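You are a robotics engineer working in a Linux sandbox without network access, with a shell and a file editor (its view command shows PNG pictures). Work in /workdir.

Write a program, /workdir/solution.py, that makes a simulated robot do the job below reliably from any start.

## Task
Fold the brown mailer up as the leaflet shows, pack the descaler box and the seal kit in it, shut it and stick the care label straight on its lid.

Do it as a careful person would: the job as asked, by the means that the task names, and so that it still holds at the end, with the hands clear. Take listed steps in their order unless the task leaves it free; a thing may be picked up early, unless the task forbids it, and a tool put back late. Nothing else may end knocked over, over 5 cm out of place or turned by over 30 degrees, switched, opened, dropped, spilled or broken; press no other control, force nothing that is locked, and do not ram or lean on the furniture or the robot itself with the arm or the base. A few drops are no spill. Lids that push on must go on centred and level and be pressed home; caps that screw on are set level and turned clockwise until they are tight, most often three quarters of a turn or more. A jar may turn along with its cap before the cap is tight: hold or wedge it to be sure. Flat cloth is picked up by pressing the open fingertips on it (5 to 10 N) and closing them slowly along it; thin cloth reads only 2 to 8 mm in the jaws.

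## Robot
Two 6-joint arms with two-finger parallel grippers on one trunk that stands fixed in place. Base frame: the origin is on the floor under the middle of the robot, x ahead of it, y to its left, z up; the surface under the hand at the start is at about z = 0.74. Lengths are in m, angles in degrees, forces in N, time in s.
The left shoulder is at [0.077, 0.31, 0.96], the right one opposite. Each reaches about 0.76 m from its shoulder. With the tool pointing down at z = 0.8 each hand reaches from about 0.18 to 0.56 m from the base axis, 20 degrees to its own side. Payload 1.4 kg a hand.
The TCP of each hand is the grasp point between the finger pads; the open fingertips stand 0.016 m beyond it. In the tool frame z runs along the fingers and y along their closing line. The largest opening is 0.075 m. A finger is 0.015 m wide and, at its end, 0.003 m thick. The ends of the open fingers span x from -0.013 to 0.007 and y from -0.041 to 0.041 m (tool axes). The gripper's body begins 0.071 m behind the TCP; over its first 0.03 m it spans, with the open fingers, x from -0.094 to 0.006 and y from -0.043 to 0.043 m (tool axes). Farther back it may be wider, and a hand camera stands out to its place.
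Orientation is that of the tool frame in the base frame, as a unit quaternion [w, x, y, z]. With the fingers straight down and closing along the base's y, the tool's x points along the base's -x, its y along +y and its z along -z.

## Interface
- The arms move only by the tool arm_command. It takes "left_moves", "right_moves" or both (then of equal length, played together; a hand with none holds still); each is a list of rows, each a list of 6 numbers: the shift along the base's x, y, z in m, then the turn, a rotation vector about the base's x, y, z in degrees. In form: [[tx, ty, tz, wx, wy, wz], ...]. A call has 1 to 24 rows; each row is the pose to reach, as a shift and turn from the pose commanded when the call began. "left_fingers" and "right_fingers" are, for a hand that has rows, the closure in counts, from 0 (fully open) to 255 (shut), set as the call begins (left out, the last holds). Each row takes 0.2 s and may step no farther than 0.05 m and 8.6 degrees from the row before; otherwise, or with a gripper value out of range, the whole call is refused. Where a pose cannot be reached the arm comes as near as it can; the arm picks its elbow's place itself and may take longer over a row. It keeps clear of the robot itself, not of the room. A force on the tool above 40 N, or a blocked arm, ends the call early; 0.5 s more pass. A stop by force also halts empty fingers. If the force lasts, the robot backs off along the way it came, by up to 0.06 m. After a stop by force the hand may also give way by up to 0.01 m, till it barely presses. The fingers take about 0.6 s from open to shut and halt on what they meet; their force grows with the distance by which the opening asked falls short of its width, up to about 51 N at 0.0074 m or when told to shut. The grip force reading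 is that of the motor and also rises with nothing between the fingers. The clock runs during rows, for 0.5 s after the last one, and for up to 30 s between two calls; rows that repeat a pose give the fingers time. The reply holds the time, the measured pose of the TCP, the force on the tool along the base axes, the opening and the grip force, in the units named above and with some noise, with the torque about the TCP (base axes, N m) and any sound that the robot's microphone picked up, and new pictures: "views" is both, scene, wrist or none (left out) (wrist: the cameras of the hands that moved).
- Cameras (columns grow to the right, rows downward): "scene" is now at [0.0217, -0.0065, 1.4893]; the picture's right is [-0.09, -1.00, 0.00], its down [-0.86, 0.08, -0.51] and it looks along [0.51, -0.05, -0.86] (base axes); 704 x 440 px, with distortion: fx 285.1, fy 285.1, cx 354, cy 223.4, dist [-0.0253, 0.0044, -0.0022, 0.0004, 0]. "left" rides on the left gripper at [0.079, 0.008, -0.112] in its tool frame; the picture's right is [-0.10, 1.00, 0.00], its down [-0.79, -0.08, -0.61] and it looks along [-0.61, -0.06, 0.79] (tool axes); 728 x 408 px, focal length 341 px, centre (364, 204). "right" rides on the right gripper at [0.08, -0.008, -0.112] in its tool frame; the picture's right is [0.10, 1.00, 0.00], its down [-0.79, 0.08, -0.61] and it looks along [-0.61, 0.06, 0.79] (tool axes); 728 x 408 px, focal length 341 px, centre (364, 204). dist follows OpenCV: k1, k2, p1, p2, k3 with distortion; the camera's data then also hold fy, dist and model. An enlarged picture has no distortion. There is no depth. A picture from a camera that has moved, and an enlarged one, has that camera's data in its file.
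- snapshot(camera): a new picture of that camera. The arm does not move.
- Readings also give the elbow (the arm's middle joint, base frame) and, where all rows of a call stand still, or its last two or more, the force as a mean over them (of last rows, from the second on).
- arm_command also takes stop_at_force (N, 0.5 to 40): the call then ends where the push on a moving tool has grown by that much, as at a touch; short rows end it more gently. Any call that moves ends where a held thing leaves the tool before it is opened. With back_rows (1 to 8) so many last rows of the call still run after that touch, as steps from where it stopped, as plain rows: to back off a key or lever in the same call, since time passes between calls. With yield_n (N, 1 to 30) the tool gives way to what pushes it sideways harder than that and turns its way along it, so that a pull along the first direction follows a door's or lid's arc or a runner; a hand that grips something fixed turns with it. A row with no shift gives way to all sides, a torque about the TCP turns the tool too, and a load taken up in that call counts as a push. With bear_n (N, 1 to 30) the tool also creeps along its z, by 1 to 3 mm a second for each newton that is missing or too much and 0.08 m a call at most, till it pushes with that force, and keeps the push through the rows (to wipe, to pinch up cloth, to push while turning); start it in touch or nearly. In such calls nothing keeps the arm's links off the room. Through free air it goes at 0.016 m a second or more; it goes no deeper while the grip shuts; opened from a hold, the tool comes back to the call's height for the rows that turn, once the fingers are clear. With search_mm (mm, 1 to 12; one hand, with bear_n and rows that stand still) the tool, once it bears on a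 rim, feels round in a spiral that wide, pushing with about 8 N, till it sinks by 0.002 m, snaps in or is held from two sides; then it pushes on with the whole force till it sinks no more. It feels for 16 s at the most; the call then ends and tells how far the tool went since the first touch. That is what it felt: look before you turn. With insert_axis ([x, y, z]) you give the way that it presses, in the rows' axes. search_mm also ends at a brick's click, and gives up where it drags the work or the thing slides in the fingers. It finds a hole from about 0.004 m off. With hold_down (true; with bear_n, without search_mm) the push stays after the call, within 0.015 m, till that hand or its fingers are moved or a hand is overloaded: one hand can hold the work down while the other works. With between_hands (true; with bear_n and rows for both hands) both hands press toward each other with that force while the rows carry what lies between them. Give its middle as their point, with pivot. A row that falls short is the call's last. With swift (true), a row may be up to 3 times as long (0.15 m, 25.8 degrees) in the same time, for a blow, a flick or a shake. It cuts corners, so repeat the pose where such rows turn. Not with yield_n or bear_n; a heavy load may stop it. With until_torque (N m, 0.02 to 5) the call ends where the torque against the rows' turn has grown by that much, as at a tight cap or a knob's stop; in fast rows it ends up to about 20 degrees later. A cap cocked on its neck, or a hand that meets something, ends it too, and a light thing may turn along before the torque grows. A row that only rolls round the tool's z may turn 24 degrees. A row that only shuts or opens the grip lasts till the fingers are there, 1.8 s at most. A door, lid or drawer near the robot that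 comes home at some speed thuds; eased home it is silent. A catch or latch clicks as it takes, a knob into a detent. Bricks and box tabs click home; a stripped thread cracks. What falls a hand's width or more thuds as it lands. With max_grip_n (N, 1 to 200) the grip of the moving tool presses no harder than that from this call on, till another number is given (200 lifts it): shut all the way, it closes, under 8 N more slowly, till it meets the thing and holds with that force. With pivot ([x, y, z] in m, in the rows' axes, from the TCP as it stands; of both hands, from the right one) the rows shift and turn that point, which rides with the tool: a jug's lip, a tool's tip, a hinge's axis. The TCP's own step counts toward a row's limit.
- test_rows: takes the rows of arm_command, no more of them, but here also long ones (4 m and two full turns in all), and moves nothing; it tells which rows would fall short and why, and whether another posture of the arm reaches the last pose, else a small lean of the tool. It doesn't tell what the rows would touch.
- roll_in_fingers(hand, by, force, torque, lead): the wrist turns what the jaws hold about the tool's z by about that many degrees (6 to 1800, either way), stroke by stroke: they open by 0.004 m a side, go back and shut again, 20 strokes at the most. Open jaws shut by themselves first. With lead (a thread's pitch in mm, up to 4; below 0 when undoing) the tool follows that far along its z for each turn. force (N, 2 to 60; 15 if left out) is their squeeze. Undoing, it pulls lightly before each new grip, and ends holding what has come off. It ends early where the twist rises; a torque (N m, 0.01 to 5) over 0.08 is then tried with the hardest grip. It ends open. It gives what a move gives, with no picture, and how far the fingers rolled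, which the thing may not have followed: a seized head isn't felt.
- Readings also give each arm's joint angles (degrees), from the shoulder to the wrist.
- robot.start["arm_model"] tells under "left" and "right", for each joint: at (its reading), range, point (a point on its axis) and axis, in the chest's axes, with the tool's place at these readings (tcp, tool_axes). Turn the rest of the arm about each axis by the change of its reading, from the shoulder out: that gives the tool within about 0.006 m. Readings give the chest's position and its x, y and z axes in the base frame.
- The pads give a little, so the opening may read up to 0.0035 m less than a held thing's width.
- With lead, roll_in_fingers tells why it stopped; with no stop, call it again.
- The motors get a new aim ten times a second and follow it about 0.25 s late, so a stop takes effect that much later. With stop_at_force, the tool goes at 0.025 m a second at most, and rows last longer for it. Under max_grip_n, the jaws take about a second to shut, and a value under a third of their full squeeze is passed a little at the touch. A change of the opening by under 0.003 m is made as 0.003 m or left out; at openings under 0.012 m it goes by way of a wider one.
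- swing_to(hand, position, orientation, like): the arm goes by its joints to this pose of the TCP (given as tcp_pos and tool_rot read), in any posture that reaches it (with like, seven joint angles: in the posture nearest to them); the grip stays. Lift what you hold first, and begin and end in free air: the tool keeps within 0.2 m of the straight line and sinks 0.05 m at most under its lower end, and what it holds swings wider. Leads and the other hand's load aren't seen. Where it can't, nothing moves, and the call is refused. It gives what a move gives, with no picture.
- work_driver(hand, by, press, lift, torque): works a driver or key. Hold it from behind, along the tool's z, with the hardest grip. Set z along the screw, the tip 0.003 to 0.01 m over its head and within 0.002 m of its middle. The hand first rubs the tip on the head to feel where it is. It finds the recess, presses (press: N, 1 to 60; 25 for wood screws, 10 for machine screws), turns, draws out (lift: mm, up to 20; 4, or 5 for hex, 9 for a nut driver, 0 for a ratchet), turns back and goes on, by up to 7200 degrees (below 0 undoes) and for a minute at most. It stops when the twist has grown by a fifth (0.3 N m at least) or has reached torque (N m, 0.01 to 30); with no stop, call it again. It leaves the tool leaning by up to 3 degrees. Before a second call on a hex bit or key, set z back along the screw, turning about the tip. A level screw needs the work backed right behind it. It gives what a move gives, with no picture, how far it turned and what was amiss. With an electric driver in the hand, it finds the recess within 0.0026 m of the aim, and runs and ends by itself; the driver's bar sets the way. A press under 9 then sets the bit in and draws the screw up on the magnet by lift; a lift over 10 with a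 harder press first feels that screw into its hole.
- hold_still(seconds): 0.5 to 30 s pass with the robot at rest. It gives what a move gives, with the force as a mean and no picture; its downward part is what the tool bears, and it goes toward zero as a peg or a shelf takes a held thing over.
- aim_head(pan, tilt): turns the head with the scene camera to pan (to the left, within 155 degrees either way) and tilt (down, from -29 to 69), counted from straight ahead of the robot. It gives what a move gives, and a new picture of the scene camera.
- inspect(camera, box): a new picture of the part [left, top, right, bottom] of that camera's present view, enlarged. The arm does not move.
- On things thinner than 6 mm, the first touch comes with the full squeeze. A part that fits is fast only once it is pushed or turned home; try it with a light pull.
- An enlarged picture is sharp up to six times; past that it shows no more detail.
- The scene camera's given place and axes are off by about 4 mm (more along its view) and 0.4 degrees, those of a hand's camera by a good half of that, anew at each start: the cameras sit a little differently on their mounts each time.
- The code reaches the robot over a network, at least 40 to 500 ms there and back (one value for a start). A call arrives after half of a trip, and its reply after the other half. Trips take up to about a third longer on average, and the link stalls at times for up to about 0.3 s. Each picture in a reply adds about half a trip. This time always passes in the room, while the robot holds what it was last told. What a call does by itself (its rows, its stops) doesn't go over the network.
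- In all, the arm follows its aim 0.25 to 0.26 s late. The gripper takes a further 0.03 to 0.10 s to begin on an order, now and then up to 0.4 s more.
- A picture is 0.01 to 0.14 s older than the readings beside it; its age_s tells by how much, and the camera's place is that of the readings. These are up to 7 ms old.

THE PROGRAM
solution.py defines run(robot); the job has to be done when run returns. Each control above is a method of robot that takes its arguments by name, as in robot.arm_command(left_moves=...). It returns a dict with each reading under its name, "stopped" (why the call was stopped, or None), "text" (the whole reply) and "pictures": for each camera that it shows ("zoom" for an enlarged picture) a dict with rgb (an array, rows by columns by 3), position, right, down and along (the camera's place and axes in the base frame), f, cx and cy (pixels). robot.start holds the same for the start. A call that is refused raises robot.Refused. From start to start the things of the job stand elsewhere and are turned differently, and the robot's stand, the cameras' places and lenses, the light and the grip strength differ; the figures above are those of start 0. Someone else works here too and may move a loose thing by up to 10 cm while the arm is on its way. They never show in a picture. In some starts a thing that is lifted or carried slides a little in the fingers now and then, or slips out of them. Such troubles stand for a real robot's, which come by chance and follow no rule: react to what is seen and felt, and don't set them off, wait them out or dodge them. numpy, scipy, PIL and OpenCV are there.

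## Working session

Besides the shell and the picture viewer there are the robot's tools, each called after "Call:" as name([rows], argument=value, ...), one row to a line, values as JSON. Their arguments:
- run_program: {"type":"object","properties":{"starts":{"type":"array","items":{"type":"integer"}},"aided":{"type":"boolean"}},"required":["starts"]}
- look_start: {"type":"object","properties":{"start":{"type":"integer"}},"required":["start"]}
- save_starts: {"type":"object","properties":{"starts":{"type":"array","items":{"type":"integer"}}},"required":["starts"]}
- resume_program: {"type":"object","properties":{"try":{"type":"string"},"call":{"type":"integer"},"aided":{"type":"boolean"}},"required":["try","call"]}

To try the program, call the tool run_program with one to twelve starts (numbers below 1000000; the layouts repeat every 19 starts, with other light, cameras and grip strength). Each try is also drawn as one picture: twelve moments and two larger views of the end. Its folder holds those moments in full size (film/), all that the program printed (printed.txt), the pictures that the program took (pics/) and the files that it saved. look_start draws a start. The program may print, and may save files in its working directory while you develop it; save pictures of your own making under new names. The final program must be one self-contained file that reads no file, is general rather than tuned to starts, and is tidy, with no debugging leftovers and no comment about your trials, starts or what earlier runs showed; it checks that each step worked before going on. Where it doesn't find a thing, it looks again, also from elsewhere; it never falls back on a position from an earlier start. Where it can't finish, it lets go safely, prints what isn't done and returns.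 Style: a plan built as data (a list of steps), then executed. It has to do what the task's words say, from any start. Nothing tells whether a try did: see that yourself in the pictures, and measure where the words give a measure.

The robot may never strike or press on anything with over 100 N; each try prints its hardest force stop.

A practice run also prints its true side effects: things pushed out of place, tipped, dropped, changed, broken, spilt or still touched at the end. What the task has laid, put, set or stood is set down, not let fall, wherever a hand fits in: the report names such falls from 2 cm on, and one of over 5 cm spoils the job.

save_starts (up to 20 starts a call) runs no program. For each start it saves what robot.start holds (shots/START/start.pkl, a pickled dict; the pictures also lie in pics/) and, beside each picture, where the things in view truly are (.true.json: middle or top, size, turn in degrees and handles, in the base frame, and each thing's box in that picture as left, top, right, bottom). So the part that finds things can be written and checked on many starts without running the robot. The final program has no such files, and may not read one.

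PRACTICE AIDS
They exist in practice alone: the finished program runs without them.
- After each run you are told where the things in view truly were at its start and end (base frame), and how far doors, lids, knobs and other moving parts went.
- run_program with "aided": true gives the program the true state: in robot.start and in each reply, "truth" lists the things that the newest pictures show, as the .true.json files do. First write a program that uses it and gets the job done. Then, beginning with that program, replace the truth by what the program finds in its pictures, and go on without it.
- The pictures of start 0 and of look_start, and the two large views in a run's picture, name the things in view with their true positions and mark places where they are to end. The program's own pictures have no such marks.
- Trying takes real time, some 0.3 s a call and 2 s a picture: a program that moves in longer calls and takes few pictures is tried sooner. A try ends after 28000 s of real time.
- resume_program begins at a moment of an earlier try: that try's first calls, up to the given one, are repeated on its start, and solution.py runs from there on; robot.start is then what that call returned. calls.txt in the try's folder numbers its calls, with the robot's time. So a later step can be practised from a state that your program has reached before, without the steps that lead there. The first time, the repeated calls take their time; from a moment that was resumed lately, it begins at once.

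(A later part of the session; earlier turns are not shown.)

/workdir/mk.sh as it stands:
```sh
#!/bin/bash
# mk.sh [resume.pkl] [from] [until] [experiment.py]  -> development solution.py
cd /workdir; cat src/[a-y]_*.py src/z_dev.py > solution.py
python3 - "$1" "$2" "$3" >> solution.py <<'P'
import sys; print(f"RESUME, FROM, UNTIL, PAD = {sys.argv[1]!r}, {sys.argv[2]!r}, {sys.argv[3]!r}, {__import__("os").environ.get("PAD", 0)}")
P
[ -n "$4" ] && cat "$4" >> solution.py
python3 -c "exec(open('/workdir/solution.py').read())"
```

```bash
cd /workdir && cat src/d_vision.py src/f_room.py
```

```text
# ---------------------------------------------------------------- seeing

Hues = namedtuple("Hues", "warm pink light")
Block = namedtuple("Block", "length width height")
GOODS, BOARD = Block(78, 48, 18), Block(170, 110, 8)
LABEL, FEEDER, LABEL_TO_FEEDER = Block(80, 46, 0), Block(120, 118, 75), 60


def hues(view, table=(0, 0, 0)):
    """Log colour ratios against the table's: card is warm, white and red are pink, green is the opposite."""
    red, green, blue = np.moveaxis(np.log(cv2.GaussianBlur(view.rgb.astype(np.float32), (0, 0), .7) + 8), -1, 0)
    return Hues((red - blue) / 2 - table[0], (red + blue) / 2 - green - table[1], green - table[2])


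def table_hue(view):
    """The commonest colour in front of the robot."""
    pixels = view.project(grid(np.arange(330, 620, 8), np.arange(-450, 450, 8), [0]))
    samples = np.column_stack([view.sample(image, pixels) for image in hues(view)])
    samples = samples[samples[:, 2] > np.nanpercentile(samples[:, 2], 80) - .5]
    votes = (np.linalg.norm(samples[::20, None, :2] - samples[:, :2], axis=2) < .025).sum(1)
    return np.median(samples[np.linalg.norm(samples[:, :2] - samples[::20][votes.argmax(), :2], axis=1) < .03], 0)


def ramp(values, middle, width):
    return np.clip((values - middle) / width, -1, 1)


def card_evidence(seen):
    """1 on card, -1 on the table, 0 on whatever may hide either."""
    lit = (seen.light > -1) | ((seen.warm > .15) & (seen.pink < .05))
    return ramp(seen.warm, .075, .04) * (lit & (np.abs(seen.pink) < .04 + np.abs(seen.warm) / 4))


def lit_warmth(view):
    seen = hues(view)
    return np.where(seen.light > 4.2, seen.warm, np.nan)


def block_faces(frame, block, bottom):
    low, high = (frame.out(rectangle(block.length, block.width, z)) for z in (bottom, bottom + block.height))
    return [high] + [vec(low[k - 1], low[k], high[k], high[k - 1]) for k in range(4 if block.height else 0)]


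def mailer_faces(frame, angles):
    return [frame.out(PANELS[name].corners @ rotation.T + shift) for name, (rotation, shift) in placements(angles).items()]


def cover(view, faces):
    """The pixels that these faces fill."""
    mask = np.zeros(view.rgb.shape[:2], np.uint8)
    pixels = np.int32(8 * np.clip(view.project(np.concatenate(faces)) - .5, -9999, 9999))
    for corners in np.split(pixels, np.cumsum([len(face) for face in faces[:-1]])):
        cv2.fillPoly(mask, [corners], 1, shift=3)
    return mask


def overlap(view, evidence, faces):
    mask = cover(view, faces)
    return cv2.mean(evidence, mask)[0] * cv2.countNonZero(mask)


def climb(score, start, steps, scales=(4, 2, 1)):
    """Pattern search for the highest score."""
    best, top, changes = start, score(start), np.diag(steps)[np.flatnonzero(steps)]
    for scale in scales:
        last = None
        while top != last:
            last = top
            for change in scale * np.vstack([changes, -changes]):
                while (value := score(best + change)) > top:
                    best, top = best + change, value
    return best, top


def rim_samples(view, faces):
    """Points on the outer rim of the faces as blends of their corners, with outward normals in the picture."""
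    corners, mask = np.concatenate(faces), cover(view, faces).astype(np.float32)
    blends, directions = edge_blends(faces, 3)
    points = blends @ corners
    pixels = view.project(points)
    normals = (view.project(points + directions) - pixels) @ vec((0, -1), (1, 0))
    normals /= np.linalg.norm(normals, axis=1, keepdims=True) + 1e-9
    outward = view.sample(mask, pixels - 2.5 * normals) - view.sample(mask, pixels + 2.5 * normals)
    keep = np.abs(outward) > .7
    return blends[keep], normals[keep] * np.sign(outward[keep, None])


Fit = namedtuple("Fit", "values matches share information")


def fit_rim(image, contrast, model, guess, spread, reaches):
    """Fits a model's rim to the places where the image drops, seeking within ever fewer pixels of it.

    The model turns values into a view and faces.
    """
    values, nothing = guess, Fit(guess, 0, 0, None)
    for reach in reaches:
        view, faces = model(values)
        blends, normals = rim_samples(view, faces)
        pixels = view.project(blends @ np.concatenate(faces))
        offsets = np.arange(-reach - 2, reach + 2.1, .5)
        profiles = view.sample(image, pixels[:, None] + normals[:, None] * offsets[:, None])
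        drops = np.nan_to_num(profiles[:, :-8] - profiles[:, 8:])
        peaks, found = drops.argmax(1)[:, None], drops.max(1) > contrast
        if found.sum() < 20:
            return nothing
        weights = np.maximum(drops - .6 * drops.max(1, keepdims=True), 1e-9) * (np.abs(np.arange(drops.shape[1]) - peaks) < 8)
        targets = pixels + normals * (weights @ offsets[4:-4] / weights.sum(1))[:, None]

        def misfit(trial):
            view, faces = model(trial)
            gaps = ((view.project(blends @ np.concatenate(faces)) - targets) * normals).sum(1)
            return np.r_[gaps[found], (trial - guess) / spread]

        result = least_squares(misfit, values, loss="cauchy", f_scale=max(.5, reach / 6), max_nfev=20)
        values = result.x
    matches = int((np.abs(result.fun[:-len(guess)]) < 1.2).sum())
    return Fit(values, matches, matches / len(found), result.jac.T @ result.jac)


def blobs(view, mask, z, area):
    """Frames along the long sides of the patches in a mask that have about this area at this height."""
    contours, _ = cv2.findContours(cv2.morphologyEx(np.uint8(mask), cv2.MORPH_CLOSE, np.ones((3, 3))),
                                   cv2.RETR_LIST, cv2.CHAIN_APPROX_SIMPLE)
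    frames = []
    for contour in contours:
        centre, sides, yaw = cv2.minAreaRect(np.float32(view.onto(contour[:, 0] + .5, z)[:, :2]))
        if .4 < sides[0] * sides[1] / area < 2.5:
            frames.append(Frame(*centre, yaw + 90 * (sides[0] < sides[1])))
    return frames


def bare_table(seen):
    return np.uint8((np.abs(seen.warm) < .075) & (np.abs(seen.pink + .02) < .06) & (seen.light > -1))


def outline(mask, least_area):
    """The filled convex outline round the wide patches of a mask."""
    _, regions, sizes, _ = cv2.connectedComponentsWithStats(cv2.morphologyEx(mask, cv2.MORPH_OPEN, np.ones((5, 5))))
    wide = cv2.findNonZero(np.uint8((regions > 0) & (sizes[regions, cv2.CC_STAT_AREA] > least_area)))
    if wide is None:
        raise Trouble("the table is not to be seen")
    return cv2.fillConvexPoly(0 * mask, cv2.convexHull(wide), 1)


def densest(view, evidence, width, z):
    """Yields the places on the table, well apart, where the evidence is strongest over so many pixels."""
    places = grid(np.arange(250, 700, 10), np.arange(-600, 450, 10), [z])
    density = np.nan_to_num(view.sample(cv2.blur(evidence, (width, width)), view.project(places)), nan=-1)
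    while True:
        place = places[density.argmax()]
        density[np.linalg.norm(places - place, axis=1) < 110] = -1
        yield place


def find_blank(view, table):
    """The flat blank, wherever it lies and however it is turned."""
    small, warmth, blank = view.shrunk(2), lit_warmth(view), BLANK - BLANK_MIDDLE
    seen = hues(small, table)
    evidence = np.where(outline(bare_table(seen), 300), card_evidence(seen), np.float32(-.3))
    middle = next(densest(small, evidence, 35, 0))
    found = sorted((climb(lambda pose: overlap(small, evidence, [Frame(*pose).out(blank)]), vec(*middle[:2], yaw), (4, 4, 2))
                    for yaw in range(0, 360, 20)), key=lambda each: -each[1])
    fits = [fit_rim(warmth, .06, lambda pose: (view, [Frame(*pose).out(blank)]), pose, vec(20, 20, 10), (8, 4, 2))
            for pose, _ in found[:8]]
    return Frame(*max(fits, key=lambda fit: fit.matches).values).shifted(*-BLANK_MIDDLE[:2])


Found = namedtuple("Found", "frame bottom share")
NOT_FOUND = Found(None, 0, 0)


def fit_block(view, image, contrast, pose, block, bottom, height_doubt):
    fit = fit_rim(image, contrast, lambda values: (view, block_faces(Frame(*values[:3]), block, values[3])),
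                  vec(*pose, bottom), vec(20, 20, 20, height_doubt), (12, 6, 3))
    return Found(Frame(*fit.values[:3]), fit.values[3], fit.share)


def find_goods(view, table, pinkness, bottom, height_doubt=.1, hidden=0):
    """The red (pinkness 1) or green (-1) one of the goods, lying flat at about this height."""
    colour = np.where(hidden, np.nan, pinkness * hues(view, table).pink)
    evidence = np.nan_to_num(ramp(colour, .12, .05) + .3)
    found = [climb(lambda pose: overlap(view, evidence, block_faces(Frame(*pose), GOODS, bottom)), seed.pose, (1, 1, 2))
             for seed in blobs(view, evidence > .3, bottom + GOODS.height, GOODS.length * GOODS.width)]
    return max((fit_block(view, colour, .07, pose, GOODS, bottom, height_doubt) for pose, _ in found),
               key=lambda each: each.share, default=NOT_FOUND)


def feeder_of(label):
    return label.shifted(0, LABEL_TO_FEEDER)


def whiteness(view):
    """Log brightness in blue against the brightest patch, with the label's print wiped out."""
    blue = cv2.morphologyEx(cv2.GaussianBlur(view.rgb[..., 2].astype(np.float32), (0, 0), .7), cv2.MORPH_CLOSE, np.ones((7, 7)))
    return np.log((blue + 8) / (np.percentile(blue, 99.7) + 8))


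def refind_label(view, frame, height, height_doubt):
    """The label, lying level near where it is expected."""
    white = whiteness(view)
    evidence = ramp(white, -.17, .08)
    pose, _ = climb(lambda pose: overlap(view, evidence, block_faces(Frame(*pose), LABEL, height)), frame.pose, (1, 1, 1))
    return fit_block(view, white, .12, pose, LABEL, height, height_doubt)


def find_label(view, table):
    """The white label on its dark feeder, with v toward the feeder."""
    seen = hues(view, table)
    white = np.where(seen.light < -.45, ramp(seen.light, -.45, .2), np.maximum(ramp(seen.pink, .02, .02), -.3))
    dark = -ramp(seen.light, -.55, .2)

    def score(pose):
        label = block_faces(Frame(*pose), LABEL, FEEDER.height)
        return overlap(view, white - dark, label) + overlap(view, dark, label + block_faces(feeder_of(Frame(*pose)), FEEDER, 0))

    found = []
    for feeder in islice(densest(view, dark * outline(bare_table(seen), 1200), 50, FEEDER.height), 4):
        climbs = [climb(score, Frame(*feeder[:2], yaw).shifted(0, -LABEL_TO_FEEDER).pose, (1, 1, 1), (8, 3, 1))
                  for yaw in range(0, 360, 45)]
        found += [refind_label(view, Frame(*pose), FEEDER.height, .1) for pose, _ in sorted(climbs, key=lambda each: -each[1])[:3]]
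    return max(found, key=lambda each: each.share)


def find_mailer(view, table, frame, expected, former, worked, locked):
    """The mailer near where it was, with the creases just worked on as expected, as they were, or anywhere else."""
    small = view.shrunk(2)
    evidence = card_evidence(hues(small, table))
    loose = worked + [name for name in expected if name not in worked and name not in locked]

    def angles_of(values):
        return {**expected, **dict(zip(loose, values[3:]))}

    def faces(values):
        return mailer_faces(Frame(*values[:3]), angles_of(values))

    starts = [vec(*frame.pose, *(angles.get(name, 0) for name in loose)) for angles in (expected, former)]
    values, _ = max((climb(lambda values: overlap(small, evidence, faces(values)) - .5 * np.abs(values - starts[0])[3:].sum(),
                           start, [1.5, 1.5, 1] + [3 * (name in worked) for name in loose], (8, 3, 1))
                     for start in starts[:1 + bool(worked)]), key=lambda found: found[1])
    fit = fit_rim(lit_warmth(view), .06, lambda values: (view, faces(values)), values,
                  vec(9, 9, 9, *(5 if name in worked else 2 for name in loose)), (8, 5, 3, 2))
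    return Frame(*fit.values[:3]), angles_of(fit.values), fit.share


# ---------------------------------------------------------------- room to work

MAP_X, MAP_Y, CELL = np.arange(100, 900, 4), np.arange(-700, 700, 4), 4
TRUNK_FRONT, TRUNK_TOP = 172, 105
GRIPPER = FINGERTIP + vec(*[(x, way * half, -back) for way in (1, -1) for x, half, back in (
    (0, 3, 0), (-20, 6, 16), (-45, 14, 46), (-75, 21, 64), (7, 23, 71), (-94, 43, 80), (-45, 43, 87), (7, 43, 87),
    (-94, 43, 117), (7, 43, 117), (58, 25, 107), (100, 25, 107), (100, 25, 150))])
BLANK_RIM = np.vstack([edge_blends([BLANK], 9)[0] @ BLANK, BLANK])
Poses = namedtuple("Poses", "tcp tool point")


def signed_distance(mask):
    """Distance to a region of the map, below zero inside it."""
    return CELL * (distance_transform_edt(~mask) - distance_transform_edt(mask))


def strain(margins):
    """Grows steeply as margins, in mm, run out."""
    margins = np.asarray(margins)
    return np.where(margins > 0, np.exp(-np.abs(margins) / 8), 1 - margins / 4).sum()


def poses_of(moves, side):
    """The waypoints of one hand in these moves."""
    ways = [way for each in moves for way in each.ways.get(side, []) if isinstance(way, Way)]
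    at, tool, _, point = map(np.array, zip(*(for_hand(way, side) for way in ways)))
    return Poses(at - apply(tool, point), tool, point)


class Room:
    """Where the table ends and where things stand on it."""

    def __init__(self, view, table, mailer, goods, label):
        seen, cells = hues(view, table), grid(MAP_X, MAP_Y, [0])

        def on_map(mask):
            return np.uint8(view.sample(np.float32(mask), view.project(cells)) > .5).reshape(len(MAP_X), len(MAP_Y))

        def near(frame, half_length, half_width):
            return (np.abs(frame.into(cells)[:, :2]) < (half_length, half_width)).all(1).reshape(bare.shape)

        bare = on_map(bare_table(seen))
        top = np.maximum.accumulate(outline(bare, 500)) > 0
        self.to_edge = signed_distance(~top)
        things = (self.to_edge > 8) & (bare == 0) & (cv2.dilate(on_map(cover(view, mailer)), np.ones((3, 3))) == 0)
        things = cv2.morphologyEx(np.uint8(things), cv2.MORPH_OPEN, np.ones((3, 3))) > 0
        if label:
            things |= near(label, LABEL.length / 2, LABEL.width / 2)
        low = np.any([near(frame, 70, 60) for frame in goods] + [np.zeros_like(things)], 0)
        self.to_things, self.to_tall_things = signed_distance(things), signed_distance(things & ~low)

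    @staticmethod
    def read(distances, points):
        cells = (points[..., :2] - (MAP_X[0], MAP_Y[0])) / CELL
        return map_coordinates(distances, np.moveaxis(cells, -1, 0), order=1, mode="nearest")

    def hand_margins(self, arm, poses, frame):
        """What these poses leave to the joints' limits, the trunk, low things and tall things."""
        tcp, tool = frame.out(poses.tcp), frame.axes @ poses.tool
        body = tcp[:, None] + GRIPPER @ tool.transpose(0, 2, 1)
        body[:, :2] += apply(tool, poses.point - FINGERTIP)[:, None]
        height = body[..., 2]
        return vec(3 * arm.margin(arm.joints_for(tcp, tool)).min(),
                   np.maximum(body[..., 0] - TRUNK_FRONT, height - TRUNK_TOP).min(),
                   np.maximum(self.read(self.to_things, body) - 6, height - 30).min(),
                   np.maximum(self.read(self.to_tall_things, body) - 8, height - 80).min())

    def front_overhang(self, frame):
        """How far the front wall's edge stands out over the table's, where it is lifted."""
        return -self.read(self.to_edge, frame.out([FRONT_FLAP.pad(0, 0).at]))[0]

    def blank_margins(self, frame):
        overhang = self.front_overhang(frame)
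        return vec(self.read(self.to_things, frame.out(BLANK_RIM)).min() - 6,
                   self.read(self.to_edge, frame.out(vec((-205, -25, 0), (205, -25, 0), (-80, -46, 0), (80, -46, 0)))).min(),
                   max(-overhang - 6, overhang - 8))

    def hand_strain(self, arms, moves, frame, reaching_for_a_thing=False):
        sides = {side for each in moves for side in each.ways}
        return sum(strain(self.hand_margins(arms[side], poses_of(moves, side), frame)[:2 if reaching_for_a_thing else 4])
                   for side in sides)

    def work_strain(self, arms, poses, frame):
        return strain(np.concatenate([self.blank_margins(frame)] + [self.hand_margins(arms[side], poses[side], frame) for side in HAND]))

    def work_place(self, arms, poses, now):
        """Where the blank should lie for the hands to fold it."""
        def score(pose):
            return -self.work_strain(arms, poses, Frame(*pose)) - now.gap_to(Frame(*pose)) / 1000

        seeds = sorted(grid([375, 405], np.arange(-120, 81, 40), [-100, -90, -80]), key=score)[-3:]
        return Frame(*max((climb(score, seed, (2, 3, 1)) for seed in seeds), key=lambda found: found[1])[0])

    def slide_path(self, start, goal):
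        """Poses close together along which the blank slides past the things on the table."""
        first, last = (frame.shifted(*BLANK_MIDDLE[:2]).pose for frame in (start, goal))
        shares, knots = np.linspace(0, 1, 25), np.linspace(0, 1, 5)

        def along(vias, end):
            return np.column_stack([np.interp(shares, knots, column) for column in np.vstack([first, vias.reshape(3, 3), end]).T])

        def score(vias, end):
            poses = along(vias, end)
            rims = poses[:, None] * (1, 1, 0) + (BLANK_RIM - BLANK_MIDDLE) @ turn(Z, poses[:, 2]).transpose(0, 2, 1)
            strains = [strain([things, edge - 70]) for things, edge in
                       zip(self.read(self.to_things, rims).min(1), self.read(self.to_edge, poses))]
            steps = np.linalg.norm(np.diff(poses, axis=0) * (1, 1, 2), axis=1)
            return -steps @ (1 + np.convolve(strains, (1, 1), "valid")) - steps @ steps / 20

        turning = wrap(last[2] - first[2])
        ends = [vec(*last[:2], first[2] + each) for each in (turning, turning - 360 * np.sign(turning)) if abs(each) < 260]
        vias, _, end = max(((*climb(lambda vias: score(vias, end), np.linspace(first, end, 5)[1:4].ravel(), (3, 3, 2) * 3), end)
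                            for end in ends), key=lambda found: found[1])
        return [Frame(*pose).shifted(*-BLANK_MIDDLE[:2]) for pose in along(vias, end)]

    def best_stroke(self, arms, path):
        """The way of dragging the blank along a path that leaves the hands the most room."""
        def stroke_strain(spots, leans):
            tracks = np.array([frame.out(spots) for frame in path])
            margins = [(tracks[:, 1, 1] - tracks[:, 0, 1]).min() - 150, self.read(self.to_edge, tracks).min() - 10]
            moves = dragging(path, spots, leans)
            hands = [self.hand_margins(arms[side], poses_of(moves, side), AHEAD) for side in HAND]
            return strain(np.concatenate([margins, *hands])) - sum(leans) / 500 - np.ptp(tracks[len(path) // 2, :, 1]) / 1000

        pairs = ((110, 0), (-110, 0)), ((0, -70), (0, 160)), ((110, -10), (-50, 140)), ((-110, -10), (50, 140))
        choices = [(vec((*pair[way], 2.5), (*pair[1 - way], 2.5)), leans) for pair in pairs for way in (0, 1)
                   for leans in ((0, 0), (0, -22), (-22, 0), (-22, -22))]
        return dragging(path, *min(choices, key=lambda choice: stroke_strain(*choice)))

    def label_grip_and_place(self, arms, label, now):
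        """The grip on the label and the place of the shut mailer that leave the hands the most room."""
        def peel_strain(grip):
            return self.hand_strain(arms, grip.approach(FEEDER.height * Z) + grip.peel(FEEDER.height * Z), label, True)

        def best_place(grip):
            moves = grip.lay(LABEL_ON_LID) + press_label(LEFT, LABEL_ON_LID)
            poses = {side: poses_of(moves, side) for side in HAND}

            def score(pose):
                goal = Frame(*pose)
                rim = goal.out(grid(np.linspace(-81, 81, 7), [-47, 47], [0]))
                margins = [self.hand_margins(arms[side], poses[side], goal) for side in HAND]
                margins.append([self.read(self.to_things, rim).min() - 10, self.read(self.to_edge, rim).min() - 10])
                return -strain(np.concatenate(margins)) - self.hand_strain(arms, carrying(now, goal), now) - now.gap_to(goal) / 500

            pose, top = climb(score, now.pose + (25, 0, 20), (4, 4, 2))
            return top - peel_strain(grip), grip, Frame(*pose)

        grips = sorted((LabelGrip(swing, slope) for swing in (-15, 0, 15, 30) for slope in (34, 40)), key=peel_strain)
        return max(map(best_place, grips[:4]), key=lambda found: found[0])[1:]


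def board_under(goods):
    first, second = (frame.origin for frame in goods)
    return Frame(*(first + second)[:2] / 2, heading(second - first))


def way_off_blank(board, blank):
    """The edge of the board to push on, and how far, to have it clear of the blank."""
    def distance(quarter):
        turned = board.shifted(0, 0, 90 * quarter)
        half = (vec(BOARD.width, BOARD.length) if quarter % 2 else vec(BOARD.length, BOARD.width)) / 2
        rim = turned.into(blank.out(BLANK_RIM))[:, :2]
        in_the_way = rim[(np.abs(rim[:, 1]) < half[1] + 3) & (rim[:, 0] < half[0] + 7)]
        return turned.shifted(half[0], 0), half[0] + 7 - in_the_way[:, 0].min(initial=half[0] + 7)

    return min(map(distance, range(4)), key=lambda each: each[1])


def dragging(path, spots, leans):
    """Both hands press on spots of the blank and drag it along a path; in the frame AHEAD."""
    stages = {}
    for side, spot, lean in zip(HAND, spots, leans):
        tool = aim(0, 10, lean)
        track = np.array([AHEAD.into(frame.out(spot)) for frame in path]) * (side, 1, 1)
        track += .05 * (track - track[0])
        steps = np.gradient(track, axis=0)
        pulls = 2.5 * steps / max(np.linalg.norm(steps, axis=1).mean(), 10 / len(track)) - 3 * Z
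        stages[side] = ([Way(track[0] + 90 * Z, tool)], [Way(track[0] + 6 * Z, tool)], [Way(track[0], tool), Way(track[0], tool, -3 * Z)],
                        [Way(at, tool, pull) for at, pull in zip(track, pulls)] + [Way(track[-1], tool, -Z), 30],
                        [Way(track[-1] + (60, 0, 110), aim(0, 20, lean))])
    return [Move({side: stages[side][k] for side in HAND}, 0, step) for k, step in enumerate((25, 25, 3, 8, 25))]
```

```bash
cd /workdir && PAD=25 ./mk.sh && echo ok
```

```text
ok
```

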